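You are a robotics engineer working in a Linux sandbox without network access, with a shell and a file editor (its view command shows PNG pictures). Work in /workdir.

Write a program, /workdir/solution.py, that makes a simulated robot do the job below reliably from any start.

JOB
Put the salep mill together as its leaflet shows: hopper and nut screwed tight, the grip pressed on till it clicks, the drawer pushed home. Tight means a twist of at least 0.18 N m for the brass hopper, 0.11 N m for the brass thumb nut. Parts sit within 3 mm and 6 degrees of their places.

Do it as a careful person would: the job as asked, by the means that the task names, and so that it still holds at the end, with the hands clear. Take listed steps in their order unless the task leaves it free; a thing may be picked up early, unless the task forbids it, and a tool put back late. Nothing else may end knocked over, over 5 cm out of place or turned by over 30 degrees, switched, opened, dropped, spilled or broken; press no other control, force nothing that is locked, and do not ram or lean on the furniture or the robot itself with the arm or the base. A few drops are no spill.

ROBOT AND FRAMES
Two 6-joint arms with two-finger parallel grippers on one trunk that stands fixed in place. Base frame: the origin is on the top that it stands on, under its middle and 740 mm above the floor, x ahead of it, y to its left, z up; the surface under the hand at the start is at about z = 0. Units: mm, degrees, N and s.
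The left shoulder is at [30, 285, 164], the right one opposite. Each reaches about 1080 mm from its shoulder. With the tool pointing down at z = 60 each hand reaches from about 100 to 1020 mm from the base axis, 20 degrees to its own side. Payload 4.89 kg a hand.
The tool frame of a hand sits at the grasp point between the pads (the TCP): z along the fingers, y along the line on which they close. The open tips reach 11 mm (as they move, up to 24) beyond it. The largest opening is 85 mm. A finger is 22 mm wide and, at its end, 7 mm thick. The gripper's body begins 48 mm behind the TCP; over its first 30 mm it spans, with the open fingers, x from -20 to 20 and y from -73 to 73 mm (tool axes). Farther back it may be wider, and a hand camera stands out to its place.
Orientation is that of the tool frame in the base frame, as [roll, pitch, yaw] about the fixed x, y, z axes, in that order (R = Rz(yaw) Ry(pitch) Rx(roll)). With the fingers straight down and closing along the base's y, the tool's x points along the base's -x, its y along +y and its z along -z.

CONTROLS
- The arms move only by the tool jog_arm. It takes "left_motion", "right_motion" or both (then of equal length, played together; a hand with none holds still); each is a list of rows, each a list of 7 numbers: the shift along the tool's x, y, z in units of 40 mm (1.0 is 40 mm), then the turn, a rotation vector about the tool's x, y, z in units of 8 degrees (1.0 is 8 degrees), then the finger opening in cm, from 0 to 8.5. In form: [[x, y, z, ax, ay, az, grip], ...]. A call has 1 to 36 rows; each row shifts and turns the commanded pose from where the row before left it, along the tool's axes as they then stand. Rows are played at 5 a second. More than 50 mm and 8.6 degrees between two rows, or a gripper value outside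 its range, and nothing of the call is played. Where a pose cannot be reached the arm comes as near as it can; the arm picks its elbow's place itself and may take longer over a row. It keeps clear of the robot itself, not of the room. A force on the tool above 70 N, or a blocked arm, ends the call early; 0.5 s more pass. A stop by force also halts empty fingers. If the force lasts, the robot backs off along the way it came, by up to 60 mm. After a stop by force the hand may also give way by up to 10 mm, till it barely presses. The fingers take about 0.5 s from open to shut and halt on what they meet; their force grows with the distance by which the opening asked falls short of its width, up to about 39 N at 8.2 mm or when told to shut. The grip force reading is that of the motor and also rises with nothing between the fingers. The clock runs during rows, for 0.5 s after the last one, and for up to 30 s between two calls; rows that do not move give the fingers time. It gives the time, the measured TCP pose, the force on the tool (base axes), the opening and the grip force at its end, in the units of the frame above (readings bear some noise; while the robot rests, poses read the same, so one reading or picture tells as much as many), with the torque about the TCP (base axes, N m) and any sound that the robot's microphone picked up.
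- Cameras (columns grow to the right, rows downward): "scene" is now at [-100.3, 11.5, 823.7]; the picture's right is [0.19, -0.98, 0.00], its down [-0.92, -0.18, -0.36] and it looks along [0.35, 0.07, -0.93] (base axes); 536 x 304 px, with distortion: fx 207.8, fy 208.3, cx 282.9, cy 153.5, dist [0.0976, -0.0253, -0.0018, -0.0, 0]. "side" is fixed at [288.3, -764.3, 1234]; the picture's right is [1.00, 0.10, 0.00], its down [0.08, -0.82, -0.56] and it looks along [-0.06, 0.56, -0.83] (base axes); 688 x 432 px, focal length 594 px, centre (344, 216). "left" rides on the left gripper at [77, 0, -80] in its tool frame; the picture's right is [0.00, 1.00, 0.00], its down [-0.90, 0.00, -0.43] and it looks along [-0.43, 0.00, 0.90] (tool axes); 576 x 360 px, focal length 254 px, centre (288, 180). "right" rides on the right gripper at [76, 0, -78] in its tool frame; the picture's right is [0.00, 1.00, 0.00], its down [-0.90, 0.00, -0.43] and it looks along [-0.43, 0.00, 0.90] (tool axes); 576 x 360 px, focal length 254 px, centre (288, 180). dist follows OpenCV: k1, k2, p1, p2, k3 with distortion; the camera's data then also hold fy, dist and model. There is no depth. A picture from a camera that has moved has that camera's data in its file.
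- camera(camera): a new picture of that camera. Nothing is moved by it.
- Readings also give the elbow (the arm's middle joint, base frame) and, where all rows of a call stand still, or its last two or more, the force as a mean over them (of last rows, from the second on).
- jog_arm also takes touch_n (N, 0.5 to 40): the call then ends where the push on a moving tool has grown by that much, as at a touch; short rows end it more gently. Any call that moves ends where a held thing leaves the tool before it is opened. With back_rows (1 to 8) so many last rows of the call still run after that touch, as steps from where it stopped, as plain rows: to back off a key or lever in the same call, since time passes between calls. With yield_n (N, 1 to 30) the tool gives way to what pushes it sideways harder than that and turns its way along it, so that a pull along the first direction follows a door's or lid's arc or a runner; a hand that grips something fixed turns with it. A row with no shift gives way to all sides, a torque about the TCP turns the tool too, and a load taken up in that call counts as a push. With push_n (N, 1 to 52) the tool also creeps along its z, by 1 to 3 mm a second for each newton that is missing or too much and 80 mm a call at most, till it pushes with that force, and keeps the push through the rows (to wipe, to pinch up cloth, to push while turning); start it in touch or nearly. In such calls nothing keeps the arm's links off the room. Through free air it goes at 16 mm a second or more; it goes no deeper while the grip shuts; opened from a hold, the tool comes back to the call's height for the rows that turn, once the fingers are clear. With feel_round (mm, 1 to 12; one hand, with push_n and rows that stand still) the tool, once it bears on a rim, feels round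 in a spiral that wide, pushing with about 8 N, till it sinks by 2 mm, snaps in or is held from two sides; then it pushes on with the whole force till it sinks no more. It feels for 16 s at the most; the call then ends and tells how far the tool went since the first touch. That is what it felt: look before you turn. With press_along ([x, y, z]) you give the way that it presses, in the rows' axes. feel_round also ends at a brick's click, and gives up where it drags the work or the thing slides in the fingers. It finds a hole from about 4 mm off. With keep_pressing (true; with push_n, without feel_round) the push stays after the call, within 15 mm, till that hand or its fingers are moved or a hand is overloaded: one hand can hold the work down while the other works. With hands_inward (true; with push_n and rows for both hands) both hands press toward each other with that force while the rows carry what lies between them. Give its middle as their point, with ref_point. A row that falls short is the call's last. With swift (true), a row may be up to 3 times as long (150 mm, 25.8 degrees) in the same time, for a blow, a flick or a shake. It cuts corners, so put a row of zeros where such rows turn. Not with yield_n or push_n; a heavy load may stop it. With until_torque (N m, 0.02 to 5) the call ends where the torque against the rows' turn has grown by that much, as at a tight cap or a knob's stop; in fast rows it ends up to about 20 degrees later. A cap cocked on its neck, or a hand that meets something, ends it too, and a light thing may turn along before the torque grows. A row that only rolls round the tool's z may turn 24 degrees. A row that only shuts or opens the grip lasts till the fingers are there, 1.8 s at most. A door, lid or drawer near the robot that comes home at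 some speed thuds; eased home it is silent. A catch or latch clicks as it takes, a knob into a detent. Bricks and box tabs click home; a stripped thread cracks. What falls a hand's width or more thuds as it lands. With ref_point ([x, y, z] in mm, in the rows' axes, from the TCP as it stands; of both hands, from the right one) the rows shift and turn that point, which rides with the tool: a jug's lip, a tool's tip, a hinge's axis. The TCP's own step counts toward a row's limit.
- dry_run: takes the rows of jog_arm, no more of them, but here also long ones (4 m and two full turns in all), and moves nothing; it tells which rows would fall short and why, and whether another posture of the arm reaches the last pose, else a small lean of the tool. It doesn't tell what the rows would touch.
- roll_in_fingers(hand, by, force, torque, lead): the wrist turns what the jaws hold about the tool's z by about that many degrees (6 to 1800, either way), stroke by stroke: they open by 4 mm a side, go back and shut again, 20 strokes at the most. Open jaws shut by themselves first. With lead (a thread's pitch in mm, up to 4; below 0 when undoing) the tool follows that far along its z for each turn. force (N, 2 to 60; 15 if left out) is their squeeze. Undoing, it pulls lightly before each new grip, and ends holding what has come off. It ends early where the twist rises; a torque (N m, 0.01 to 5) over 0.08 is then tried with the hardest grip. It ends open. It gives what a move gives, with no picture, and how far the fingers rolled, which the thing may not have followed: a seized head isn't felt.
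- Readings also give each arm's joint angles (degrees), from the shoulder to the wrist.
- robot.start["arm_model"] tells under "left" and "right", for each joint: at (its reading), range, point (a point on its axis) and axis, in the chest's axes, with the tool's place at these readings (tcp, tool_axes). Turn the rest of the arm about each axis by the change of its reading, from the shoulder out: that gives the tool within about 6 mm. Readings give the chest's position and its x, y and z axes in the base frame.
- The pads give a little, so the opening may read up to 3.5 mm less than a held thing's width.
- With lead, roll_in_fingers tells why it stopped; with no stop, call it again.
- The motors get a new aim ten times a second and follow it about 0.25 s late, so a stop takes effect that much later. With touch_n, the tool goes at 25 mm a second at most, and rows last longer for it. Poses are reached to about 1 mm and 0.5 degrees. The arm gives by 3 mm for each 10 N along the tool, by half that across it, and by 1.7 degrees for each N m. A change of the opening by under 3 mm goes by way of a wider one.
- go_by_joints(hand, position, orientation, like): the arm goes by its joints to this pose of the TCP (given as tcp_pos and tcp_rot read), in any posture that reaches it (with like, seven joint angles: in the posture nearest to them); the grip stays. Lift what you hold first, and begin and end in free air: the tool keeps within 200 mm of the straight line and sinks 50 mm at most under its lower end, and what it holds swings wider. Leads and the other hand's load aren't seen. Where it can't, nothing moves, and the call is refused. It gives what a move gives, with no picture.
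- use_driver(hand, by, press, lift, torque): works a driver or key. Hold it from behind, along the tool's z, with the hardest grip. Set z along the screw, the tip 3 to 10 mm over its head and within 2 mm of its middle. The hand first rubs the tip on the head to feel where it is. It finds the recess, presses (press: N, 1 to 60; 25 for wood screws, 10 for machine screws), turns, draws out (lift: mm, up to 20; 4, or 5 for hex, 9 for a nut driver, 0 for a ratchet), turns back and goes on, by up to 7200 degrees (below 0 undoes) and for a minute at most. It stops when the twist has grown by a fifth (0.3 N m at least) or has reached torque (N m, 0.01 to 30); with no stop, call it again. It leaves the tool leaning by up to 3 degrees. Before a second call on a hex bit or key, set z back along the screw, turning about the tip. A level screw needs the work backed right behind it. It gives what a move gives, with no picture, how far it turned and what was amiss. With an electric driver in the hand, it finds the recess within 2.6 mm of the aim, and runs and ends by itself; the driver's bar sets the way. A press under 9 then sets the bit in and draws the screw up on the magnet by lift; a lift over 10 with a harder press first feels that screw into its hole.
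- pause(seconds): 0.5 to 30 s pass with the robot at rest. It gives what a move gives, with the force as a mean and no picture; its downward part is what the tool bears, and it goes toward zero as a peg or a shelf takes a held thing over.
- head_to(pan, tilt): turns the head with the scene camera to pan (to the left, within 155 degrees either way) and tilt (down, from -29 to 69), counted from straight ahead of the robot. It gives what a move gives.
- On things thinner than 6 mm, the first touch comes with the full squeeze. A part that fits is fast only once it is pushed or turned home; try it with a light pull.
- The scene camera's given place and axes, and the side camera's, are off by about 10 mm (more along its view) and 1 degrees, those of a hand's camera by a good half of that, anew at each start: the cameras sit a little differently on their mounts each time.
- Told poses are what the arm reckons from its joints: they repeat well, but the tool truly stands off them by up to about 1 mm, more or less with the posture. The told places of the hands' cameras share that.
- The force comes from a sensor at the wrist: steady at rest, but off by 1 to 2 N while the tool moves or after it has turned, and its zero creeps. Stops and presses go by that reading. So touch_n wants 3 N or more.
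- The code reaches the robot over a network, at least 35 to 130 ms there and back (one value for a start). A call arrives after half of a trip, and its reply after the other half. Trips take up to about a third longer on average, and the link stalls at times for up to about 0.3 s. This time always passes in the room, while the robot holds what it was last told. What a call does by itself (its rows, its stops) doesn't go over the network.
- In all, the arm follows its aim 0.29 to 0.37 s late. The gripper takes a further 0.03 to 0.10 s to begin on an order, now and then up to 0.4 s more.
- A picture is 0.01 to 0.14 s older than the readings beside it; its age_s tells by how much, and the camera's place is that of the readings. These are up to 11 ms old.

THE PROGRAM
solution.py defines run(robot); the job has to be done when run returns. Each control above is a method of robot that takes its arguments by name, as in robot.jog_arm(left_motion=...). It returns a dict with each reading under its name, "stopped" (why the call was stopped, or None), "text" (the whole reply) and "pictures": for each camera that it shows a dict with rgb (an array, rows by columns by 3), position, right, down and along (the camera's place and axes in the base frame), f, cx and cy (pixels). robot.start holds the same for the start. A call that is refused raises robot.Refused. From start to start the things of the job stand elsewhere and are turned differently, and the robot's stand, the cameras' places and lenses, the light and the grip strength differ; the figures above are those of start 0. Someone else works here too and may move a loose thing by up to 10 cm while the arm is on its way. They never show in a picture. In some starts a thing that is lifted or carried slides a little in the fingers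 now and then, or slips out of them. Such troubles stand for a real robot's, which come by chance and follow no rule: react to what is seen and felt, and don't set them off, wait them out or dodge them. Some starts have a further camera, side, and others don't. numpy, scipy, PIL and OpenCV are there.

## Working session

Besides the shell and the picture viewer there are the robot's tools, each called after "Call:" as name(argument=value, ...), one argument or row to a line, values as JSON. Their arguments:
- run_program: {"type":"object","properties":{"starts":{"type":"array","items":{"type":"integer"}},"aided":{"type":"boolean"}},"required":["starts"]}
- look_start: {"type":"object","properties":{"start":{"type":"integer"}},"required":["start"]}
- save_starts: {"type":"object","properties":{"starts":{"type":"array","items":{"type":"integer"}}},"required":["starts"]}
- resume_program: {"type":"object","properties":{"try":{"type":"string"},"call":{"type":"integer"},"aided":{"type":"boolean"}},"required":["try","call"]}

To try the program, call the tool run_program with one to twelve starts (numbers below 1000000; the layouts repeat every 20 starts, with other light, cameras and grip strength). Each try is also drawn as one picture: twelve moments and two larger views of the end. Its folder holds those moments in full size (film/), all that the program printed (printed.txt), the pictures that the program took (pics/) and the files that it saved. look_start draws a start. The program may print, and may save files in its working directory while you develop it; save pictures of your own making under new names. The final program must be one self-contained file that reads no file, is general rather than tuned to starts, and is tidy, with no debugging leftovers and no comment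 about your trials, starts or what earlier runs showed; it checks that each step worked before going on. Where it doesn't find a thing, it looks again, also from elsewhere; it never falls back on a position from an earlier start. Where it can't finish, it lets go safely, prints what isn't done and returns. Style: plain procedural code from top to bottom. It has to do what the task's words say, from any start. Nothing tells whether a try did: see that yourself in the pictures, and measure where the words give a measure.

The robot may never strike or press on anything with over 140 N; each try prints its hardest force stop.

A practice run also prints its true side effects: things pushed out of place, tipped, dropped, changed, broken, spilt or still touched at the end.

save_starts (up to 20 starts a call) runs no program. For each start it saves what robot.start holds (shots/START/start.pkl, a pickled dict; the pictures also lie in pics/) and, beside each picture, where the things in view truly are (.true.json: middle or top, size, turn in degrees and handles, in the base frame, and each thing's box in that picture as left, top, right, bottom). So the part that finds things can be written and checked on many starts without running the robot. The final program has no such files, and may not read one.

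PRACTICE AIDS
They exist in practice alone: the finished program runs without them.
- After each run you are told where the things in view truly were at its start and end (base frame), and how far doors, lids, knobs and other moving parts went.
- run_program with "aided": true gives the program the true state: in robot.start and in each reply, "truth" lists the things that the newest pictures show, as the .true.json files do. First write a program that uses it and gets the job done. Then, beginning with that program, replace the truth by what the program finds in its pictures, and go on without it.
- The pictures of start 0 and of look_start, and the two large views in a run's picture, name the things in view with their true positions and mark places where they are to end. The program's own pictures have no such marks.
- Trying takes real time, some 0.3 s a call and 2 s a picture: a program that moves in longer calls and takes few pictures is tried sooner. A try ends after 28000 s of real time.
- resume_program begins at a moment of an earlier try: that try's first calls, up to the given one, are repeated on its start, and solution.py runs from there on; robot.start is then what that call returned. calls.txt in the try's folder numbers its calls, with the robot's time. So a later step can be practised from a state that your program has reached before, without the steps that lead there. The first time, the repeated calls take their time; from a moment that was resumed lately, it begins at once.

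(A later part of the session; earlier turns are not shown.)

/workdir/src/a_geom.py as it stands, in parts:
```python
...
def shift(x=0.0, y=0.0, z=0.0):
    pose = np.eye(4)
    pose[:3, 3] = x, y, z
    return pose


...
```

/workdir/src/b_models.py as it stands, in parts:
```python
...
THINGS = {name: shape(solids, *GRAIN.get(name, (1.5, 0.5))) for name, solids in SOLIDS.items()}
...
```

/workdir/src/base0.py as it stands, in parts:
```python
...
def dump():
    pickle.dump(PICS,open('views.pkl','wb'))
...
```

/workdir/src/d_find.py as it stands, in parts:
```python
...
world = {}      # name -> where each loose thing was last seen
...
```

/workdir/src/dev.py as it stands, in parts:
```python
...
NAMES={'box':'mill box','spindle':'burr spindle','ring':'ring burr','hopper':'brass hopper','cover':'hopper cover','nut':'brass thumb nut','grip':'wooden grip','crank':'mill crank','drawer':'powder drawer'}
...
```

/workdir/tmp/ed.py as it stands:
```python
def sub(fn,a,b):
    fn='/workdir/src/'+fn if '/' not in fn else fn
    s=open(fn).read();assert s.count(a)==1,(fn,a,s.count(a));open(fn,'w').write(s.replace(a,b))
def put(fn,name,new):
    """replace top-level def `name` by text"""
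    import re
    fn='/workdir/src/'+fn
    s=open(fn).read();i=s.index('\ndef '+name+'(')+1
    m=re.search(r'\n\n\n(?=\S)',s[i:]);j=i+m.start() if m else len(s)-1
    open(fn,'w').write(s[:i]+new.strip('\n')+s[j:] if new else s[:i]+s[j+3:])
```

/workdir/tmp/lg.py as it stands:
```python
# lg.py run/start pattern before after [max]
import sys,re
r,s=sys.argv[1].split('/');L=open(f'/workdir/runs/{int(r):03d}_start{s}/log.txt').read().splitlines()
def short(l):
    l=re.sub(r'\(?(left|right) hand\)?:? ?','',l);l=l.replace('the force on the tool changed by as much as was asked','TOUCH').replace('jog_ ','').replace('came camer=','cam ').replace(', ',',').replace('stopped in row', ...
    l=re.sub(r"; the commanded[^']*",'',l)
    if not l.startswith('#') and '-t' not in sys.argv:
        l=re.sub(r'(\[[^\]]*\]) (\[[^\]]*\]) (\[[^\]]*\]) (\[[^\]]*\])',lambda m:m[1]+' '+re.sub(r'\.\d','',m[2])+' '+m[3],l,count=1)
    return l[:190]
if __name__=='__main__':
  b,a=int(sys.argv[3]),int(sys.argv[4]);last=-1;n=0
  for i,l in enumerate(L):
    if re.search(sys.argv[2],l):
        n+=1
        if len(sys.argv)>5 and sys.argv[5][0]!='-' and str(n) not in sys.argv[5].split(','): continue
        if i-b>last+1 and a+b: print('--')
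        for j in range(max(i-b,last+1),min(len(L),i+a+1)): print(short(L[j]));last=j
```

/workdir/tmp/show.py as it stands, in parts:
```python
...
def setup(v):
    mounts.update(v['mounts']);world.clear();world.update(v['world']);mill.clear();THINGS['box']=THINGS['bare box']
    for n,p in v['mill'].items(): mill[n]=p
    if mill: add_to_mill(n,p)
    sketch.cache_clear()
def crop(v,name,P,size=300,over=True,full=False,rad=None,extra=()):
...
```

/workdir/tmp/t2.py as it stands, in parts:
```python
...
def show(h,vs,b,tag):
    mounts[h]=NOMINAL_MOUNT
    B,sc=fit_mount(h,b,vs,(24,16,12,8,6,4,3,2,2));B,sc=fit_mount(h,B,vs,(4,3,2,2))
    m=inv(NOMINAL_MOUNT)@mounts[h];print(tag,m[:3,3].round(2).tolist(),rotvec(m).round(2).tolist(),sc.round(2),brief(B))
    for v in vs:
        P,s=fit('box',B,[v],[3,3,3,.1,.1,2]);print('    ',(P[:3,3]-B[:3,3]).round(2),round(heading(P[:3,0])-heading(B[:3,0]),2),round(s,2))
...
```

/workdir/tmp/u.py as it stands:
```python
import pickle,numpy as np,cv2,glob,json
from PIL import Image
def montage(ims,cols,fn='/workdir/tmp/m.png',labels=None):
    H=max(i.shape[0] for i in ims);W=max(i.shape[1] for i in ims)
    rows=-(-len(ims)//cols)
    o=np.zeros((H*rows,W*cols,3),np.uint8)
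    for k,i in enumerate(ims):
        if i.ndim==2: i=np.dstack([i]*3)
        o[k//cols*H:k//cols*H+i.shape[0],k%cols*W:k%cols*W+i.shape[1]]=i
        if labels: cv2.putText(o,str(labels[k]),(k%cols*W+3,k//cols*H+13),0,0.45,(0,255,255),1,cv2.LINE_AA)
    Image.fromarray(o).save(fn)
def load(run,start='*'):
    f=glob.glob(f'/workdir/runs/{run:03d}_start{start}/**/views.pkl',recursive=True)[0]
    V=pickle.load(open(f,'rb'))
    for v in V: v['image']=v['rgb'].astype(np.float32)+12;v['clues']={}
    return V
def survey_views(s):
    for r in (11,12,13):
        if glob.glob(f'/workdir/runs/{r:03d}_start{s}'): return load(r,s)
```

Call:
run_program(
  starts=[1,2,4,5,6,7,9,10],
  aided=true,
)

```text
start 1: the program ran to its end; ended at 1077 s after 418 calls; force stops 0; side effects: none; picture: runs/017_start1/film.png
truly, at the start (base frame, mm): mill box middle [412.0, 94.0, 40.0], turned 88.0 degrees; powder drawer middle [457.0, 487.0, 22.0], turned 179.0 degrees; burr spindle middle [219.0, 186.0, 53.0], turned 146.0 degrees; ring burr middle [475.0, 349.0, 20.0], turned 127.0 degrees; hopper cover middle [443.0, -107.0, 21.0], turned 14.0 degrees; mill crank middle [445.0, -275.0, 13.0], turned -176.0 degrees; brass hopper middle [270.0, 305.0, 38.0], turned 133.0 degrees; brass thumb nut middle [387.0, -188.0, 20.0], turned 23.0 degrees; wooden grip middle [367.0, -252.0, 16.0], turned -117.0 degrees; mill leaflet middle [623.0, 87.0, 133.0], turned -90.0 degrees; crank board middle [378.0, -122.0, 16.0], turned -90.0 degrees; burr board middle [372.0, 343.0, 16.0], turned -88.0 degrees
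truly, at the end (base frame, mm): mill box middle [361.0, 95.0, 40.0], turned 63.0 degrees; powder drawer middle [374.0, 88.0, 39.0], turned 63.0 degrees; burr spindle middle [361.0, 96.0, 112.0], turned -6.0 degrees; ring burr middle [361.0, 95.0, 80.0], turned 63.0 degrees; hopper cover middle [362.0, 96.0, 130.0], turned 76.0 degrees; mill crank middle [379.0, 128.0, 155.0], turned 62.0 degrees; brass hopper middle [361.0, 95.0, 98.0], turned 39.0 degrees; brass thumb nut middle [362.0, 97.0, 163.0], turned -172.0 degrees; wooden grip middle [396.0, 161.0, 167.0], turned -70.0 degrees; burr board middle [372.0, 343.0, 16.0], turned -88.0 degrees; purple t-shirt middle [317.0, -645.0, 29.0], its own corners (two of the hem, then the upper outer ends) [[338.0, -596.0, 2.0], [332.0, -662.0, 1.0], [336.0, -728.0, 1.0], [280.0, -579.0, 1.0]], the middle of its top edge [306.0, -697.0, 24.0], 20% lying open
Setback: the drawer missed its opening.
Setback: the crank slipped out of the fingers.
Setback: the crank has moved.
Setback: the crank is not where it was.
Setback: the nut slipped out of the fingers.
The mill is put together.

start 2: the program ran to its end; ended at 461 s after 167 calls; force stops 0; side effects: none; picture: runs/017_start2/film.png
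truly, at the start (base frame, mm): mill box middle [229.0, -7.0, 40.0], turned -32.0 degrees; powder drawer middle [339.0, 303.0, 27.0], turned 66.0 degrees; burr spindle middle [224.0, 248.0, 53.0], turned 66.0 degrees; ring burr middle [538.0, 270.0, 10.0], turned 103.0 degrees; hopper cover middle [417.0, -158.0, 21.0], turned 145.0 degrees; mill crank middle [386.0, -56.0, 13.0], turned -112.0 degrees; brass hopper middle [298.0, 188.0, 38.0], turned 47.0 degrees; brass thumb nut middle [222.0, -214.0, 10.0], turned -6.0 degrees; wooden grip middle [363.0, 64.0, 16.0], turned -174.0 degrees; mill leaflet middle [628.0, -20.0, 133.0], turned -91.0 degrees; crank board middle [370.0, -226.0, 16.0], turned -88.0 degrees; burr board middle [376.0, 210.0, 16.0], turned -91.0 degrees
truly, at the end (base frame, mm): mill box middle [229.0, -7.0, 40.0], turned -32.0 degrees; powder drawer middle [222.0, -19.0, 39.0], turned -32.0 degrees; burr spindle middle [229.0, -7.0, 112.0], turned -16.0 degrees; ring burr middle [538.0, 270.0, 10.0], turned 103.0 degrees; hopper cover middle [417.0, -158.0, 21.0], turned 145.0 degrees; mill crank middle [386.0, -56.0, 13.0], turned -112.0 degrees; brass hopper middle [298.0, 188.0, 38.0], turned 47.0 degrees; brass thumb nut middle [222.0, -214.0, 10.0], turned -6.0 degrees; wooden grip middle [363.0, 64.0, 16.0], turned -174.0 degrees
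Setback: the ring or a thing near it has moved.
Setback: the ring or a thing near it has moved.
Setback: the ring or a thing near it has moved.
Setback: the ring or a thing near it has moved.
Setback: the ring or a thing near it has moved.
Setback: the ring or a thing near it has moved.
Setback: the ring or a thing near it has moved.
Setback: the ring or a thing near it has moved.
Setback: the ring or a thing near it has moved.
Setback: the ring or a thing near it has moved.
Setback: the ring or a thing near it has moved.
Setback: the ring or a thing near it has moved.
Setback: the ring or a thing near it has moved.
Setback: the ring or a thing near it has moved.
Setback: the ring or a thing near it has moved.
Setback: the ring or a thing near it has moved.
Setback: the ring or a thing near it has moved.
Setback: the ring or a thing near it has moved.
Setback: the ring or a thing near it has moved.
Setback: the ring or a thing near it has moved.
Not done: seat the ring burr; set the hopper on; screw the hopper tight; put the cover on; put the crank on; set the nut on; screw the nut tight; turn the crank to the side; press the grip on; see that the drawer is still home.

start 4: the program ran to its end; ended at 996 s after 335 calls; force stops 0; side effects: none; picture: runs/017_start4/film.png
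truly, at the start (base frame, mm): mill box middle [178.0, -4.0, 40.0], turned 110.0 degrees; powder drawer middle [192.0, 330.0, 28.0], turned 2.0 degrees; burr spindle middle [283.0, 147.0, 63.0], turned 1.0 degrees; ring burr middle [170.0, 202.0, 20.0], turned 25.0 degrees; hopper cover middle [123.0, -155.0, 16.0], turned 65.0 degrees; mill crank middle [245.0, -140.0, 23.0], turned -155.0 degrees; brass hopper middle [362.0, 21.0, 28.0], turned 170.0 degrees; wooden grip middle [374.0, -164.0, 26.0], turned -88.0 degrees; mill leaflet middle [533.0, -45.0, 133.0], turned -91.0 degrees; crank board middle [278.0, -222.0, 16.0], turned -90.0 degrees
truly, at the end (base frame, mm): mill box middle [176.0, -4.0, 40.0], turned 108.0 degrees; powder drawer middle [190.0, 1.0, 39.0], turned 107.0 degrees; burr spindle middle [176.0, -4.0, 112.0], turned -64.0 degrees; ring burr middle [177.0, -4.0, 80.0], turned -73.0 degrees; hopper cover middle [65.0, -158.0, 11.0], turned 115.0 degrees; mill crank middle [245.0, -140.0, 23.0], turned -155.0 degrees; brass hopper middle [176.0, -4.0, 98.0], turned -159.0 degrees; brass thumb nut middle [119.0, -240.0, 10.0], turned -127.0 degrees; wooden grip middle [374.0, -164.0, 26.0], turned -88.0 degrees
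force on the tool changed by as much as was asked; the commanded pose now lies on the row's line, as far along as the tool got).
Setback: the right hand did not get to its place (stopped in row 9 (right hand): the force on the tool changed by as much as was asked; the commanded pose now lies on the row's line, as far along as the tool got).
Setback: the right hand did not get to its place (stopped in row 9 (right hand): the force on the tool changed by as much as was asked; the commanded pose now lies on the row's line, as far along as the tool got).
Setback: the right hand did not get to its place (stopped in row 9 (right hand): the force on the tool changed by as much as was asked; the commanded pose now lies on the row's line, as far along as the tool got).
Setback: the right hand did not get to its place (stopped in row 9 (right hand): the force on the tool changed by as much as was asked; the commanded pose now lies on the row's line, as far along as the tool got).
Setback: the right hand did not get to its place (stopped in row 9 (right hand): the force on the tool changed by as much as was asked; the commanded pose now lies on the row's line, as far along as the tool got).
Setback: the cover is not where it was.
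Setback: the cover is not where it was.
Setback: the cover is not where it was.
Setback: the cover is not where it was.
Setback: the cover is not where it was.
Setback: the right hand did not get to its place (stopped in row 9 (right hand): the force on the tool changed by as much as was asked; the commanded pose now lies on the row's line, as far along as the tool got).
Setback: the cover is not where it was.
Setback: the right hand did not get to its place (stopped in row 9 (right hand): the force on the tool changed by as much as was asked; the commanded pose now lies on the row's line, as far along as the tool got).
Setback: the right hand did not get to its place (stopped in row 9 (right hand): the force on the tool changed by as much as was asked; the commanded pose now lies on the row's line, as far along as the tool got).
Setback: the right hand did not get to its place (stopped in row 9 (right hand): the force on the tool changed by as much as was asked; the commanded pose now lies on the row's line, as far along as the tool got).
Setback: the cover is not where it was.
Not done: put the cover on; put the crank on; set the nut on; screw the nut tight; turn the crank to the side; press the grip on; see that the drawer is still home.

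start 5: the program ran to its end; ended at 4089 s after 1421 calls; force stops 0; side effects: none; picture: runs/017_start5/film.png
truly, at the start (base frame, mm): mill box middle [314.0, 93.0, 40.0], turned -91.0 degrees; powder drawer middle [381.0, 389.0, 27.0], turned 130.0 degrees; burr spindle middle [201.0, 257.0, 53.0], turned 6.0 degrees; ring burr middle [398.0, 224.0, 20.0], turned -116.0 degrees; hopper cover middle [379.0, -69.0, 21.0], turned 61.0 degrees; mill crank middle [232.0, -112.0, 19.0], turned 57.0 degrees; brass hopper middle [196.0, 163.0, 28.0], turned -92.0 degrees; brass thumb nut middle [535.0, -157.0, 10.0], turned -11.0 degrees; wooden grip middle [355.0, -211.0, 26.0], turned 55.0 degrees; mill leaflet middle [620.0, 93.0, 133.0], turned -90.0 degrees; burr board middle [342.0, 323.0, 16.0], turned -90.0 degrees; crank board middle [378.0, -122.0, 16.0], turned -90.0 degrees
truly, at the end (base frame, mm): mill box middle [311.0, 94.0, 40.0], turned -96.0 degrees; powder drawer middle [296.0, 95.0, 39.0], turned -96.0 degrees; burr spindle middle [311.0, 93.0, 112.0], turned -46.0 degrees; ring burr middle [311.0, 94.0, 80.0], turned -97.0 degrees; hopper cover middle [311.0, 93.0, 130.0], turned 96.0 degrees; mill crank middle [306.0, 56.0, 155.0], turned -97.0 degrees; brass hopper middle [311.0, 94.0, 98.0], turned -149.0 degrees; brass thumb nut middle [310.0, 91.0, 163.0], turned -23.0 degrees; wooden grip middle [302.0, 20.0, 167.0], turned -141.0 degrees; burr board middle [342.0, 323.0, 16.0], turned -90.0 degrees; purple t-shirt middle [316.0, -645.0, 26.0], its own corners (two of the hem, then the upper outer ends) [[338.0, -596.0, 2.0], [332.0, -662.0, 1.0], [336.0, -728.0, 1.0], [280.0, -577.0, 1.0]], the middle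 of its top edge [295.0, -697.0, 24.0], 21% lying open
Setback: the drawer or a thing near it has moved.
Setback: the drawer has moved.
Setback: the drawer or a thing near it has moved.
Setback: the cover has moved.
Setback: the cover or a thing near it has moved.
Setback: the crank slipped out of the fingers.
Setback: the grip slipped out of the fingers.
Setback: the right hand did not get to its place (out of reach).
Setback: the right hand did not get to its place (out of reach).
Setback: the right hand did not get to its place (out of reach).
Setback: the right hand did not get to its place (out of reach).
Setback: the grip is nowhere to be seen.
Setback: the right hand did not get to its place (out of reach).
Setback: the grip is nowhere to be seen.
Setback: the right hand did not get to its place (out of reach).
Setback: the grip is nowhere to be seen.
Setback: the grip is nowhere to be seen.
Setback: the grip is nowhere to be seen.
Setback: the grip is nowhere to be seen.
Setback: the grip is nowhere to be seen.
Setback: the grip is not where it was.
Setback: the grip is nowhere to be seen.
Setback: the right hand did not get to its place (out of reach).
Setback: the grip is not where it was.
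The mill is put together.

start 6: the program ran to its end; ended at 1124 s after 422 calls; force stops 0; side effects: none; picture: runs/017_start6/film.png
truly, at the start (base frame, mm): mill box middle [245.0, 46.0, 40.0], turned -93.0 degrees; powder drawer middle [221.0, 226.0, 27.0], turned -40.0 degrees; burr spindle middle [323.0, 262.0, 63.0], turned 86.0 degrees; ring burr middle [174.0, 368.0, 17.0], turned 109.0 degrees; hopper cover middle [388.0, -184.0, 21.0], turned 1.0 degrees; mill crank middle [268.0, -119.0, 23.0], turned -128.0 degrees; brass hopper middle [412.0, 51.0, 28.0], turned 150.0 degrees; brass thumb nut middle [351.0, -93.0, 10.0], turned 153.0 degrees; wooden grip middle [243.0, -254.0, 26.0], turned -169.0 degrees; mill leaflet middle [572.0, 35.0, 133.0], turned -91.0 degrees; burr board middle [298.0, 265.0, 16.0], turned -92.0 degrees
truly, at the end (base frame, mm): mill box middle [242.0, 50.0, 40.0], turned -99.0 degrees; powder drawer middle [227.0, 53.0, 39.0], turned -98.0 degrees; burr spindle middle [242.0, 50.0, 112.0], turned 73.0 degrees; ring burr middle [242.0, 50.0, 80.0], turned 80.0 degrees; hopper cover middle [242.0, 50.0, 130.0], turned 11.0 degrees; mill crank middle [237.0, 14.0, 155.0], turned -98.0 degrees; brass hopper middle [242.0, 50.0, 98.0], turned 76.0 degrees; brass thumb nut middle [242.0, 50.0, 163.0], turned 66.0 degrees; wooden grip middle [232.0, -22.0, 168.0], turned -70.0 degrees
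Setback: the drawer slipped out of the fingers.
Setback: the drawer missed its opening.
Setback: the ring slipped out of the fingers.
Setback: the crank slipped out of the fingers.
Setback: the crank slipped out of the fingers.
Setback: the right hand did not get to its place (stopped in row 1 (right hand): the held thing left the tool; the commanded pose is now the measured one).
The mill is put together.

start 7: the program ran to its end; ended at 1624 s after 589 calls; force stops 0; side effects: none; picture: runs/017_start7/film.png
truly, at the start (base frame, mm): mill box middle [338.0, 99.0, 40.0], turned -87.0 degrees; powder drawer middle [281.0, 367.0, 27.0], turned 57.0 degrees; burr spindle middle [477.0, 171.0, 53.0], turned -159.0 degrees; ring burr middle [406.0, 350.0, 20.0], turned -175.0 degrees; hopper cover middle [200.0, 107.0, 11.0], turned 177.0 degrees; mill crank middle [268.0, -170.0, 23.0], turned -26.0 degrees; brass hopper middle [285.0, 243.0, 38.0], turned -112.0 degrees; brass thumb nut middle [280.0, -78.0, 20.0], turned -170.0 degrees; wooden grip middle [344.0, -133.0, 26.0], turned -138.0 degrees; mill leaflet middle [633.0, 54.0, 133.0], turned -91.0 degrees; crank board middle [341.0, -144.0, 16.0], turned -77.0 degrees; burr board middle [378.0, 308.0, 16.0], turned -90.0 degrees
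truly, at the end (base frame, mm): mill box middle [337.0, 99.0, 40.0], turned -90.0 degrees; powder drawer middle [323.0, 99.0, 39.0], turned -90.0 degrees; burr spindle middle [337.0, 98.0, 112.0], turned 85.0 degrees; ring burr middle [337.0, 99.0, 80.0], turned -90.0 degrees; hopper cover middle [337.0, 98.0, 130.0], turned 177.0 degrees; mill crank middle [339.0, 61.0, 155.0], turned -88.0 degrees; brass hopper middle [337.0, 99.0, 98.0], turned -156.0 degrees; brass thumb nut middle [337.0, 97.0, 163.0], turned -5.0 degrees; wooden grip middle [340.0, 25.0, 167.0], turned -118.0 degrees; burr board middle [378.0, 308.0, 16.0], turned -90.0 degrees; purple t-shirt middle [317.0, -645.0, 29.0], its own corners (two of the hem, then the upper outer ends) [[338.0, -596.0, 2.0], [332.0, -662.0, 1.0], [336.0, -728.0, 1.0], [280.0, -579.0, 1.0]], the middle of its top edge [306.0, -697.0, 24.0], 20% lying open
Setback: the drawer or a thing near it has moved.
Setback: the drawer or a thing near it has moved.
Setback: the drawer or a thing near it has moved.
Setback: the drawer or a thing near it has moved.
Setback: the drawer slipped out of the fingers.
Setback: the hopper has moved.
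Setback: the crank slipped out of the fingers.
Setback: the crank slipped out of the fingers.
Setback: no grip on the crank lets it be fitted.
Setback: the crank slipped out of the fingers.
The mill is put together.

start 9: the program ran to its end; ended at 7642 s after 3308 calls; force stops 0; side effects: mill knob is still touched; picture: runs/017_start9/film.png
truly, at the start (base frame, mm): mill box middle [230.0, 10.0, 40.0], turned 9.0 degrees; powder drawer middle [364.0, 321.0, 25.0], turned -178.0 degrees; burr spindle middle [398.0, 215.0, 63.0], turned 68.0 degrees; ring burr middle [280.0, 335.0, 10.0], turned 175.0 degrees; hopper cover middle [376.0, -136.0, 21.0], turned -121.0 degrees; mill crank middle [270.0, -255.0, 23.0], turned 44.0 degrees; brass hopper middle [387.0, 4.0, 28.0], turned 62.0 degrees; brass thumb nut middle [477.0, 13.0, 10.0], turned -85.0 degrees; wooden grip middle [448.0, -306.0, 16.0], turned 116.0 degrees; mill leaflet middle [625.0, -19.0, 133.0], turned -89.0 degrees; crank board middle [361.0, -195.0, 16.0], turned -89.0 degrees; burr board middle [378.0, 208.0, 16.0], turned -90.0 degrees
truly, at the end (base frame, mm): mill box middle [230.0, 10.0, 40.0], turned 6.0 degrees; powder drawer middle [231.0, -4.0, 39.0], turned 6.0 degrees; burr spindle middle [232.0, 10.0, 112.0], turned -139.0 degrees; ring burr middle [230.0, 10.0, 80.0], turned 6.0 degrees; hopper cover middle [232.0, 10.0, 130.0], turned -66.0 degrees; mill crank middle [268.0, 4.0, 154.0], turned -10.0 degrees; brass hopper middle [230.0, 10.0, 98.0], turned -6.0 degrees; brass thumb nut middle [233.0, 10.0, 163.0], turned -92.0 degrees; wooden grip middle [418.0, -466.0, 392.0], turned 128.0 degrees
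Setback: the drawer slipped out of the fingers.
Setback: the drawer or a thing near it has moved.
Setback: the drawer or a thing near it has moved.
Setback: the drawer or a thing near it has moved.
Setback: the drawer or a thing near it has moved.
Setback: the right hand did not get to its place (out of reach).
Setback: the right hand did not get to its place (out of reach).
Setback: the nut slipped out of the fingers.
Setback: the grip did not go home in its seat.
Setback: the grip did not go home in its seat.
Setback: the grip did not go home in its seat.
Setback: the grip did not go home in its seat.
Setback: the grip did not go home in its seat.
Setback: the grip did not go home in its seat.
Setback: the grip did not go home in its seat.
Setback: the grip did not go home in its seat.
Setback: the grip did not go home in its seat.
Setback: the grip did not go home in its seat.
Setback: the box is nowhere to be seen.
Setback: the box is nowhere to be seen.
Setback: the box is nowhere to be seen.
Setback: the box is nowhere to be seen.
Setback: the box is nowhere to be seen.
Setback: the box is nowhere to be seen.
Setback: the box is nowhere to be seen.
Setback: the box is nowhere to be seen.
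Setback: the box is nowhere to be seen.
Setback: the box is nowhere to be seen.
Setback: the box is nowhere to be seen.
Setback: the box is nowhere to be seen.
Setback: the box is nowhere to be seen.
Setback: the box is nowhere to be seen.
Setback: the box is nowhere to be seen.
Setback: the box is nowhere to be seen.
Setback: the box is nowhere to be seen.
Setback: the box is nowhere to be seen.
Setback: the box is nowhere to be seen.
Setback: the box is nowhere to be seen.
Setback: the box is nowhere to be seen.
Setback: the box is nowhere to be seen.
Setback: the box is nowhere to be seen.
Setback: the box is nowhere to be seen.
Setback: the box is nowhere to be seen.
Setback: the box is nowhere to be seen.
Setback: the box is nowhere to be seen.
Setback: the box is nowhere to be seen.
Setback: the box is nowhere to be seen.
Setback: the box is nowhere to be seen.
Not done: press the grip on; see that the drawer is still home.

start 10: the program ran to its end; ended at 2980 s after 1203 calls; force stops 0; side effects: none; picture: runs/017_start10/film.png
truly, at the start (base frame, mm): mill box middle [338.0, 55.0, 40.0], turned -90.0 degrees; powder drawer middle [233.0, 359.0, 27.0], turned 165.0 degrees; burr spindle middle [357.0, 420.0, 53.0], turned -114.0 degrees; ring burr middle [466.0, 80.0, 10.0], turned 179.0 degrees; hopper cover middle [394.0, -100.0, 21.0], turned 8.0 degrees; mill crank middle [211.0, 52.0, 13.0], turned 42.0 degrees; brass hopper middle [310.0, 248.0, 38.0], turned 34.0 degrees; brass thumb nut middle [421.0, -281.0, 20.0], turned 161.0 degrees; wooden grip middle [328.0, -282.0, 26.0], turned -160.0 degrees; mill leaflet middle [630.0, 16.0, 133.0], turned -90.0 degrees; burr board middle [349.0, 293.0, 16.0], turned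 -73.0 degrees; crank board middle [343.0, -186.0, 16.0], turned -94.0 degrees
truly, at the end (base frame, mm): mill box middle [344.0, 25.0, 40.0], turned -88.0 degrees; powder drawer middle [329.0, 25.0, 39.0], turned -88.0 degrees; burr spindle middle [344.0, 24.0, 112.0], turned 5.0 degrees; ring burr middle [343.0, 25.0, 80.0], turned -89.0 degrees; hopper cover middle [344.0, 24.0, 130.0], turned 21.0 degrees; mill crank middle [369.0, -4.0, 155.0], turned -49.0 degrees; brass hopper middle [344.0, 25.0, 98.0], turned 22.0 degrees; brass thumb nut middle [345.0, 23.0, 163.0], turned -128.0 degrees; wooden grip middle [386.0, -400.0, 16.0], turned 115.0 degrees; burr board middle [349.0, 293.0, 16.0], turned -73.0 degrees
Setback: the drawer missed its opening.
Setback: the drawer missed its opening.
Setback: the drawer missed its opening.
Setback: the ring slipped out of the fingers.
Setback: the ring slipped out of the fingers.
Setback: the hopper slipped out of the fingers.
Setback: the hopper or a thing near it has moved.
Setback: the hopper has moved.
Setback: the hopper has moved.
Setback: the hopper did not go home in its seat.
Setback: the hopper did not go home in its seat.
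Setback: the hopper slipped out of the fingers.
Setback: the hopper has moved.
Setback: the crank slipped out of the fingers.
Setback: the crank did not go home in its seat.
Setback: the crank did not go home in its seat.
Setback: the crank did not go home in its seat.
Setback: the crank did not go home in its seat.
Setback: the crank did not go home in its seat.
Setback: the crank did not go home in its seat.
Setback: the grip did not go home in its seat.
Setback: the grip did not go home in its seat.
Setback: the grip did not go home in its seat.
Setback: the grip did not go home in its seat.
Setback: the grip did not go home in its seat.
Setback: the grip did not go home in its seat.
Setback: the grip did not go home in its seat.
Setback: the grip did not go home in its seat.
Setback: the grip did not go home in its seat.
Setback: the grip did not go home in its seat.
Setback: the grip did not go home in its seat.
Setback: the grip did not go home in its seat.
Setback: the grip did not go home in its seat.
Setback: the grip did not go home in its seat.
Setback: the grip did not go home in its seat.
Setback: the right hand did not get to its place (stopped in row 7 (right hand): the force on the tool changed by as much as was asked; the commanded pose now lies on the row's line, as far along as the tool got).
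Setback: the grip did not go home in its seat.
Setback: the grip did not go home in its seat.
Setback: the grip did not go home in its seat.
Setback: the grip did not go home in its seat.
Not done: press the grip on; see that the drawer is still home.
```

```bash
cd /workdir; grep -h REPORT runs/017*/log.txt; python tmp/lg.py 17/2 'SETBACK' 3 0 1,2,3 | cut -c1-130 | grep '#'; echo; python tmp/lg.py 17/4 'SETBACK the cover slipped' 1 22 1 | cut -c1-140| grep -v cam; echo;  python tmp/lg.py 17/9 'SETBACK the grip did not' 16 0 1 | cut -c1-150| grep -v cam
```

```text
# REPORT dra 0.8/0 spi 1.1/2 rin 0.0/0 hop 0.5/0 cov 1.4/0 cra 2.8/2 nut 2.4/2 gri 2.8/2 crank dir -1.0
# REPORT dra 1.1/0 spi 1.1/1 rin 1.0/0 hop 0.5/0 cov 1.0/0 cra 3.4/1 nut 2.4/1 gri 400.6/0 crank dir 39.0
# REPORT dra 0.4/0 spi 0.4/0 rin 420.8/0 hop 215.2/0 cov 264.6/0 cra 222.8/0 nut 257.1/0 gri 260.6/0 crank dir -80.0
# REPORT dra 1.0/0 spi 0.4/0 rin 1.0/0 hop 0.5/0 cov 224.0/180 cra 206.2/0 nut 286.6/0 gri 325.9/0 crank dir 97.0
# REPORT dra 1.2/0 spi 1.1/2 rin 0.0/0 hop 0.5/0 cov 1.0/0 cra 3.5/2 nut 3.2/2 gri 2.7/2 crank dir -1.0
# REPORT dra 1.4/0 spi 0.4/1 rin 0.0/0 hop 0.5/0 cov 0.1/0 cra 1.7/1 nut 0.8/1 gri 0.7/1 crank dir 1.0
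# REPORT dra 0.0/0 spi 1.1/2 rin 0.0/0 hop 0.5/0 cov 1.0/0 cra 3.3/2 nut 2.1/2 gri 2.2/2 crank dir 2.0
# REPORT dra 0.5/0 spi 2.0/2 rin 0.0/0 hop 0.5/0 cov 2.0/0 cra 4.1/2 nut 3.1/2 gri 528.0/35 crank dir -16.0
# follow ring [0.66] d29.8 [537.4,270.0,0.0] y133.6 t0.0 ERR [-0.6,-0.0,0.0] true y103.0 t0 
# SETBACK the ring or a thing near it has moved 
# follow ring [0.7] d30.3 [538.0,269.8,-0.0] y103.3 t0.0 ERR [-0.0,-0.2,-0.0] true y103.0 t0 
# SETBACK the ring or a thing near it has moved 
# follow ring [0.67] d29.5 [537.6,269.9,0.0] y132.8 t0.0 ERR [-0.4,-0.1,0.0] true y103.0 t0 
# SETBACK the ring or a thing near it has moved 

--
195 right=1 466.8 [116.0,-154.9,225.2] [-174,-35,179] [0.6,1.7,0.3] 0.0 24.8 
# SETBACK the cover slipped out of the fingers 
196 right=10 469.8 [91.3,-159.3,220.2] [-179,0,-120] [1.2,3.6,-1.5] 59.6 0.1 
# spot cover [65.0,-157.9,0.0] y-0.2 t0.0 0.57 ERR [-0.0,1.1,0.0] true y115.0 t180 
# choose_grasp cover right [0.0,0.0,41.8] y-90.0 t180.0 [ 58. 125. 120.  -0.   0.  32.] 
198 right=5 474.7 [64.9,-158.2,202.6] [179,0,-90] [1.5,6.3,-2.4] 29.7 0.0 
# follow cover [0.53] d1.0 [64.0,-157.8,0.0] y-0.2 t0.0 ERR [-1.0,1.2,0.0] true y115.0 t180 
# follow nut [0.74] d0.7 [118.9,-240.0,0.0] y1.1 t0.0 ERR [-0.1,-0.0,0.3] true y-127.0 t0 
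200 right=12 478.1 [64.1,-158.2,77.1] [179,0,-90] [0.5,6.0,-2.2] 29.7 0.1 
# follow cover [0.29,0.33] d1.4 [63.3,-156.6,0.0] y-0.2 t0.0 ERR [-1.7,2.4,0.0] true y115.0 t180 
202 right=9 touch=6 480.9 [63.3,-155.8,45.5] [-179,-0,-90] [0.8,-0.5,1.2] 29.7 0.1 ['ST 9 TOUCH']
# SETBACK the did not get to its place (ST 9 TOUCH's line,as far along as the tool got) 
203 right=8 483.2 [63.0,-156.4,202.2] [-179,-0,-90] [0.2,0.2,-0.3] 29.7 0.0 
204 right=18 487.8 [418.5,-456.8,406.0] [-145,-0,175] [-0.7,-5.3,1.6] 29.7 0.0 
205 left_=18 492.2 [176.4,-3.7,260.4] [179,-0,120] [-1.2,0.5,-1.5] 60.0 0.0 
# spot box [176.6,-3.9,-0.0] y108.2 t0.0 0.64 ERR [0.6,0.1,-0.0] true y108.0 t0 
# choose_grasp cover right [0.0,0.0,41.8] y150.0 t180.0 [ 59. 127. 120.  -0.   0. -89.] (3s)
207 left_=18 500.1 [418.4,455.5,404.9] [145,0,-175] [-1.9,-2.1,-0.8] 60.0 0.0 
208 right=18 504.5 [63.8,-156.3,202.3] [-179,0,149] [0.0,-7.7,3.2] 29.7 0.1 

--
# load grip [0.67,0.67] [0.0,-0.1,-0.0] [0.2,0.1,0.0]  ERR [0.2,-0.2,-0.7] true y172.0 t1
# follow box [0.56] d0.1 [230.5,9.6,0.0] y5.7 t0.0 ERR [0.5,-0.4,0.0] true y6.0 t0 
# sight_box [230.4,9.6,-0.0] y5.7 t0.1 0.56 
# sight_part crank [0.3,-1.5,141.4] y3.9 t1.7 0.38 
462 right=2 1353.4 [302.4,19.7,206.8] [179,0,-141] [-0.5,0.0,0.1] 23.7 39.2 
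463 right=2 1354.6 [301.3,18.9,207.6] [179,0,-141] [-0.2,0.3,-0.4] 23.7 39.7 
464 right=2 1355.7 [301.3,20.2,206.5] [179,-0,-140] [-0.8,0.0,0.2] 23.7 38.9 
465 right=2 1356.8 [301.9,18.7,207.2] [179,0,-141] [-0.5,0.0,-0.1] 23.7 39.0 
466 right=2 1357.9 [302.0,19.6,207.1] [179,0,-141] [-0.3,0.3,-0.1] 23.7 38.8 
467 right=17 touch=5 1360.2 [302.4,20.2,200.0] [179,0,-141] [0.0,0.0,1.2] 23.7 38.7 ['ST 8 TOUCH']
# height_over [1.1,-0.2,14.1] y-0.1 t0.2 
468 right=5 push_=8 feel_=3 1376.4 [298.9,23.8,188.6] [-179,0,-140] [-0.4,0.1,1.6] 23.7 39.0 ['the right tool went since the first touch: [-3.2,3.5,-1
469 right=5 push_=8 1378.1 [299.1,24.2,188.3] [-179,0,-140] [-1.8,0.3,8.8] 23.7 38.6 
# height_over [2.2,4.4,2.4] y0.4 t0.8 
470 right=5 push_=15 1379.8 [299.4,24.3,188.1] [-179,0,-140] [-2.0,1.0,13.9] 23.7 39.0 
# SETBACK the grip did not go home in its seat 
```

```bash
cd /workdir && for s in 1 5 6 7 9 10; do echo "== $s"; awk '/STEP insert grip/{f=1} f' runs/017_start$s/log.txt | grep -E 'sight_part crank|height_over|snap|did not go home' | sed -E "s/.*heard: snap.*/SNAP/; s/# sight_part crank/\nC/; s/# height_over/h/; s/# SETBACK.*/X/; s/, /,/g" | tr '\n' ' ' | sed 's/ C/\nC/g' | head -9; echo; done; echo; awk '/STEP insert crank/{f=1} /STEP insert nut/{f=0} f' runs/017_start10/log.txt | grep -E 'choose_grasp|# load|height_over|SETBACK' | sed 's/, /,/g' | cut -c1-110 | awk '!/height_over/{c=0} /height_over/{c++} c<3' | head -32
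```

```text
== 1

C [0.1,-0.2,145.0] y-1.3 t1.5 0.81  SNAP h [0.6,0.1,-0.4] y-0.0 t0.2  
== 5

C [0.1,0.4,143.2] y-0.6 t0.8 0.60  h [-0.1,1.1,-0.6] y0.5 t0.3  SNAP 
== 6

C [0.1,1.6,143.1] y-0.8 t0.7 0.72  SNAP h [-0.0,0.1,0.4] y0.0 t0.2  
== 7

C [0.0,0.0,143.6] y1.4 t2.2 0.60  h [0.0,-0.2,13.9] y-0.2 t0.3  SNAP 
== 9

C [0.3,-1.5,141.4] y3.9 t1.7 0.38  h [1.1,-0.2,14.1] y-0.1 t0.2  h [2.2,4.4,2.4] y0.4 t0.8  X 
C [0.1,-0.1,143.3] y3.3 t1.3 0.30  h [-0.5,-0.1,13.3] y-0.2 t0.1  h [1.8,1.1,-2.7] y-0.3 t0.2  X 
C [0.4,0.5,143.0] y2.3 t1.0 0.31  h [0.1,0.2,-0.9] y-0.1 t0.1  h [-0.1,0.9,-3.1] y0.1 t0.2  X 
C [0.2,-0.0,142.5] y3.3 t1.6 0.21  h [0.9,-1.5,1.7] y0.0 t0.5  h [1.4,-2.2,0.9] y0.0 t0.6  X 
C [0.2,-0.2,142.3] y3.5 t1.1 0.30  h [0.4,0.9,2.6] y0.0 t0.5  h [-1.9,-0.3,2.5] y0.1 t0.8  X 
C [0.5,-0.1,143.1] y2.9 t1.0 0.21  h [-1.5,-0.9,1.7] y-0.1 t0.8  h [-2.0,-1.4,0.6] y-0.1 t1.0  X 
C [0.2,0.6,143.3] y2.3 t1.5 0.25  h [0.1,-0.4,-1.2] y-0.3 t0.3  h [-0.0,-1.1,-12.5] y-0.4 t0.5  X 
C [0.6,-1.0,141.7] y4.2 t0.5 0.26  h [0.0,0.5,-1.2] y-0.3 t0.1  h [0.4,1.4,-12.3] y-0.4 t0.3  X 

== 10

C [0.4,-0.5,143.3] y-166.6 t2.0 0.21  h [0.6,-0.2,-1.0] y-0.1 t0.5  h [0.6,-0.2,-14.8] y-0.1 t0.5  X 
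C [0.0,0.1,145.6] y-164.8 t2.5 0.26  h [-0.4,-0.1,-1.5] y-0.2 t0.3  h [-0.2,0.2,-17.5] y-0.2 t0.3  X 
C [0.1,-0.2,143.2] y-165.5 t1.7 0.15  h [0.1,-0.2,-1.8] y0.2 t0.1  h [-0.3,-0.4,-18.0] y0.2 t0.1  X 
C [0.5,-0.3,143.5] y-165.2 t1.2 0.38  h [0.1,-0.0,-1.4] y0.1 t0.2  h [0.2,-0.5,-16.1] y0.1 t0.2  X 
C [0.1,-0.2,143.5] y-165.3 t1.4 0.30  h [0.4,0.1,-1.6] y-0.1 t0.1  h [0.4,-0.1,-14.7] y-0.1 t0.1  X 
C [0.6,-0.6,143.1] y-165.7 t1.7 0.25  h [0.1,0.3,-1.6] y0.1 t0.2  h [-0.1,0.2,-14.7] y0.1 t0.2  X 
C [-0.0,0.7,143.8] y-164.1 t1.6 0.25  h [0.3,0.2,-0.9] y0.0 t0.2  h [0.3,-0.0,-15.5] y0.0 t0.2  X 
C [0.1,0.3,144.8] y-164.5 t2.2 0.47  h [0.2,0.0,-1.1] y-0.3 t0.2  h [0.1,0.1,-14.8] y-0.3 t0.2  X 


# choose_grasp crank right [-1.0,0.0,26.0] y-165.0 t180.0 [ 58. 344. 104.   0.  -0.  -1.] 
# load crank [0.38,0.33] [-4.5,0.6,8.6] [-0.1,10.5,0.8]  ERR [0.8,7.1,-14.4] true y36.0 t1
# SETBACK the crank slipped out of the fingers 
# choose_grasp crank right [-1.0,0.0,26.0] y15.0 t180.0 [ 59. 233. 104.  -0.   0. -52.] 
# load crank [0.19,0.18] [1.8,0.1,-1.6] [-0.1,13.4,0.8]  ERR [2.1,-3.3,10.0] true y165.0 t2
# load crank [0.39,0.39] [0.1,0.1,0.1] [0.0,0.0,-0.2]  ERR [-0.5,-3.6,10.1] true y160.0 t15
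# load crank [0.34,0.34] [0.0,0.2,0.0] [0.0,0.1,-0.2]  ERR [-1.1,-3.1,9.9] true y160.0 t15
# height_over [-0.7,-0.1,22.8] y0.1 t0.2 
# height_over [2.7,-1.7,8.7] y-1.2 t0.1 
# SETBACK the crank did not go home in its seat 
# load crank [0.31,0.32] [-0.5,0.4,6.8] [-0.1,10.0,-0.0]  ERR [4.3,5.4,7.6] true y-113.0 t13
# load crank [0.38,0.39] [0.2,0.4,0.1] [-0.1,0.2,-0.5]  ERR [5.0,1.9,8.7] true y-130.0 t23
# load crank [0.41,0.41] [-0.2,-0.2,-0.0] [-0.0,0.0,0.2]  ERR [5.2,2.4,8.1] true y-130.0 t23
# height_over [-0.3,-0.2,15.2] y0.0 t0.1 
# height_over [-1.9,-2.5,7.5] y-0.0 t0.2 
# SETBACK the crank did not go home in its seat 
# load crank [0.31,0.27] [0.1,-0.2,-0.0] [0.0,-0.1,0.1]  ERR [1.5,5.8,10.7] true y-71.0 t27
# load crank [0.33,0.3] [0.1,0.0,0.0] [-0.1,-0.0,-0.0]  ERR [1.5,6.4,10.1] true y-71.0 t27
# height_over [0.2,1.0,14.1] y0.1 t0.2 
# height_over [1.1,3.2,13.5] y-0.3 t0.1 
# SETBACK the crank did not go home in its seat 
# choose_grasp crank right [-1.0,0.0,26.0] y15.0 t180.0 [-20. 265. 104.  -0.   0. -25.] 
# load crank [0.18,0.17] [2.0,-0.1,-1.6] [-0.1,11.4,1.1]  ERR [-1.8,-2.5,8.1] true y114.0 t0
# load crank [0.42,0.43] [-0.1,-0.0,0.0] [-0.1,-0.0,-0.0]  ERR [-2.9,2.1,8.5] true y42.0 t11
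# load crank [0.43,0.41] [-0.1,-0.0,0.0] [-0.0,-0.0,-0.0]  ERR [-2.7,1.7,8.1] true y42.0 t11
# height_over [1.0,-0.1,9.0] y0.0 t0.2 
# height_over [1.0,-0.1,9.0] y0.0 t0.2 
# SETBACK the crank did not go home in its seat 
# load crank [0.34,0.31] [-0.1,0.1,0.1] [-0.1,0.1,0.3]  ERR [-1.5,-2.3,7.4] true y131.0 t11
# load crank [0.38,0.38] [0.1,0.0,0.2] [-0.1,0.1,0.1]  ERR [-1.5,-2.6,7.0] true y132.0 t11
# height_over [0.1,-0.3,10.5] y0.1 t0.3 
# height_over [0.1,-0.3,10.5] y0.1 t0.3 
```

```bash
cd /workdir && export OMP_NUM_THREADS=1 && python tmp/lg.py 17/10 'STEP insert crank' 0 22 | cut -c1-125; for s in 9 10; do echo == $s; awk '/STEP swing_crank/{f=1} /STEP insert grip/{f=0} f' runs/017_start$s/log.txt | grep -E 'sight_part|view' | sed 's/  */ /g; s/came camer=//; s/# sight_part//'| tr '\n' ';'; done; awk '/STEP insert grip/{f=1} f' runs/017_start9/log.txt | grep -B4 'sight_part crank' | grep view | head -3;  grep view runs/017_start2/log.txt | tail -2; ls -la runs/017_start*/views.pkl | awk '{print $5/1e6}' | tr '\n' ' '; df -h /workdir | tail -1
```

```text
--
# STEP insert crank call 351 t 854.4
# choose_grasp crank right [-1.0,0.0,26.0] y-165.0 t180.0 [ 58. 344. 104.   0.  -0.  -1.] 
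352 right=1 859.0 [344.8,25.4,203.0] [-179,-0,-178] [0.0,0.3,-0.2] 29.6 0.1 
353 right=8 861.4 [182.6,27.0,202.4] [-179,0,-123] [1.8,0.8,3.3] 32.5 0.1 
354 cam right 861.4       view 102
# follow crank [0.5] d1.3 [183.7,28.9,-0.0] y41.2 t0.0 ERR [-1.0,-0.0,-0.5] true y42.0 t0 
355 right=13 865.1 [182.6,28.3,64.9] [-180,0,-123] [1.3,0.7,3.7] 32.5 0.1 
356 cam right 865.1       view 103
# follow crank [0.56] d0.7 [183.6,28.2,-0.0] y41.2 t0.0 ERR [-1.0,-0.7,-0.5] true y42.0 t0 
357 right=10 touch=6 868.1 [183.1,28.0,26.2] [-180,0,-123] [-0.2,0.2,0.0] 32.5 0.1 
358 right=3 869.7 [183.1,28.0,26.2] [-180,0,-123] [-0.1,0.0,0.0] 21.2 41.1 
359 right=5 871.5 [182.6,27.7,71.2] [180,0,-123] [-0.3,-0.1,-1.3] 20.9 41.1 
360 cam right 871.5       view 104
# load crank [0.38,0.33] [-4.5,0.6,8.6] [-0.1,10.5,0.8]  ERR [0.8,7.1,-14.4] true y36.0 t1
361 right=8 874.2 [182.9,28.5,226.3] [-180,0,-123] [-0.1,0.0,-0.7] 20.9 40.8 
362 right=7 876.4 [183.8,29.0,271.9] [152,-40,-113] [0.6,-0.9,-1.1] 20.9 40.6 
# INJECT crank
363 right=8 879.8 [183.7,28.9,271.8] [152,-40,-113] [0.2,-0.5,-0.4] 0.0 29.4 ['heard: thud']
364 right=1 880.8 [183.7,28.9,271.8] [152,-40,-113] [0.2,-0.6,-0.4] 0.0 29.6 
# SETBACK the crank slipped out of the fingers 
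365 right=18 885.4 [417.2,-456.0,405.8] [-144,-0,175] [-2.5,-1.6,-1.8] 0.0 29.7 
366 left_=18 889.8 [161.3,21.4,219.8] [180,0,119] [0.1,1.3,0.7] 60.9 0.0 
367 cam left 889.8       view 105
== 9
411 left 1228.4 view 115; crank [0.6, 0.4, 143.1] y-64.9 t1.1 0.63 ;414 right 1240.1 view 116;420 right 1254.5 view 117; crank [-0.0, 0.8, 143.9] y24.7 t0.9 0.65 ;423 left 1266.3 view 118;429 left 1274.7 view 119; crank [0.4, 0.5, 143.1] y122.9 t1.5 0.30 ;432 right 1285.3 view 120;438 right 1296.5 view 121; crank [-0.1, -0.4, 142.7] y-124.0 t0.8 0.69 ;441 left 1307.1 view 122;447 left 1320.8 view 123; crank [0.3, 0.3, 142.6] y3.1 t1.1 0.28 ;== 10
645 left 1670.2 view 148; crank [-0.5, -0.8, 144.0] y-30.5 t1.3 0.58 ;647 left 1676.0 view 149;653 left 1690.7 view 150; crank [0.2, -0.1, 142.5] y57.7 t1.3 0.67 ;655 left 1698.5 view 151;661 left 1708.6 view 152; crank [0.1, -0.3, 143.3] y-154.4 t1.7 0.39 ;663 left 1714.3 view 153;669 left 1728.2 view 154; crank [-0.3, -0.1, 141.7] y115.8 t1.9 0.39 ;671 left 1736.1 view 155;677 left 1747.6 view 156; crank [0.1, 1.0, 144.5] y-164.9 t1.1 0.38 ;461 came camer=right 1351.9       view 128
478 came camer=right 1389.6       view 131
499 came camer=right 1438.0       view 137
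163 came camer=left 449.0       view 55
166 came camer=right 456.6       view 56
68.228 190.192 35.656 63.7926 326.062 66.3159 93.8897 893.741 /dev/vda        252G  5.5G   76G   7% /
```

```bash
cd /workdir && export OMP_NUM_THREADS=1 && cat > /tmp/e7.py <<'E'
exec(open('/workdir/tmp/ed.py').read())
sub('/workdir/tmp/u.py','''    for v in V: v['image']=v['rgb'].astype(np.float32)+12;v['clues']={}
    return V''','''    return Lazy(V)
class Lazy(list):
    def __getitem__(s,i):
        if isinstance(i,slice): return [s[k] for k in range(len(s))[i]]
        v=list.__getitem__(s,i);return dict(v,image=v['rgb'].astype(np.float32)+12,clues={})''')
import pickle
f='/workdir/runs/017_start9/views.pkl';V=pickle.load(open(f,'rb'))[:200];pickle.dump(V,open(f,'wb'))
E
python /tmp/e7.py; cat > tmp/pics.py <<'E'
# pics.py run/start:name:i,j[:rad] ...  raw + overlay crops
exec(open('/workdir/tmp/show.py').read())
ims=[];L=[];SZ=int(os.environ.get('SZ',250))
for a in sys.argv[1:]:
    rs,n,ii,*rad=a.split(':');V=load(int(rs.split('/')[0]),rs.split('/')[1])
    for i in map(int,ii.split(',')):
        v=V[i];setup(v);w=V[min(i+1,len(V)-1)];W=w['world']
        if v['held'] and v['held'][0][0]==n: P=v['tool']@(w['held'] or v['held'])[0][1]
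        elif n in w['mill']: P=W['box']@w['mill'][n]
        else: P=W.get(n,world.get(n))
        if 'T' in rad or P is None: P=shift(*v['truth'][NAMES[n]]['centre'])@shift(*-THINGS[n]['middle'])
        r=[float(x) for x in rad if x.isdigit()]
        ims+=[crop(v,n,P,SZ,not('T' in rad or 'R' in rad),rad=r[0] if r else None)];L+=[f'{rs} {i}']
montage(ims,1000//SZ,labels=L)
E
python tmp/pics.py 17/10:crank:103,104,148,150,152,154 17/9:crank:115,117,119,121 17/2:ring:55,56:R
```

```text
(no output)
```

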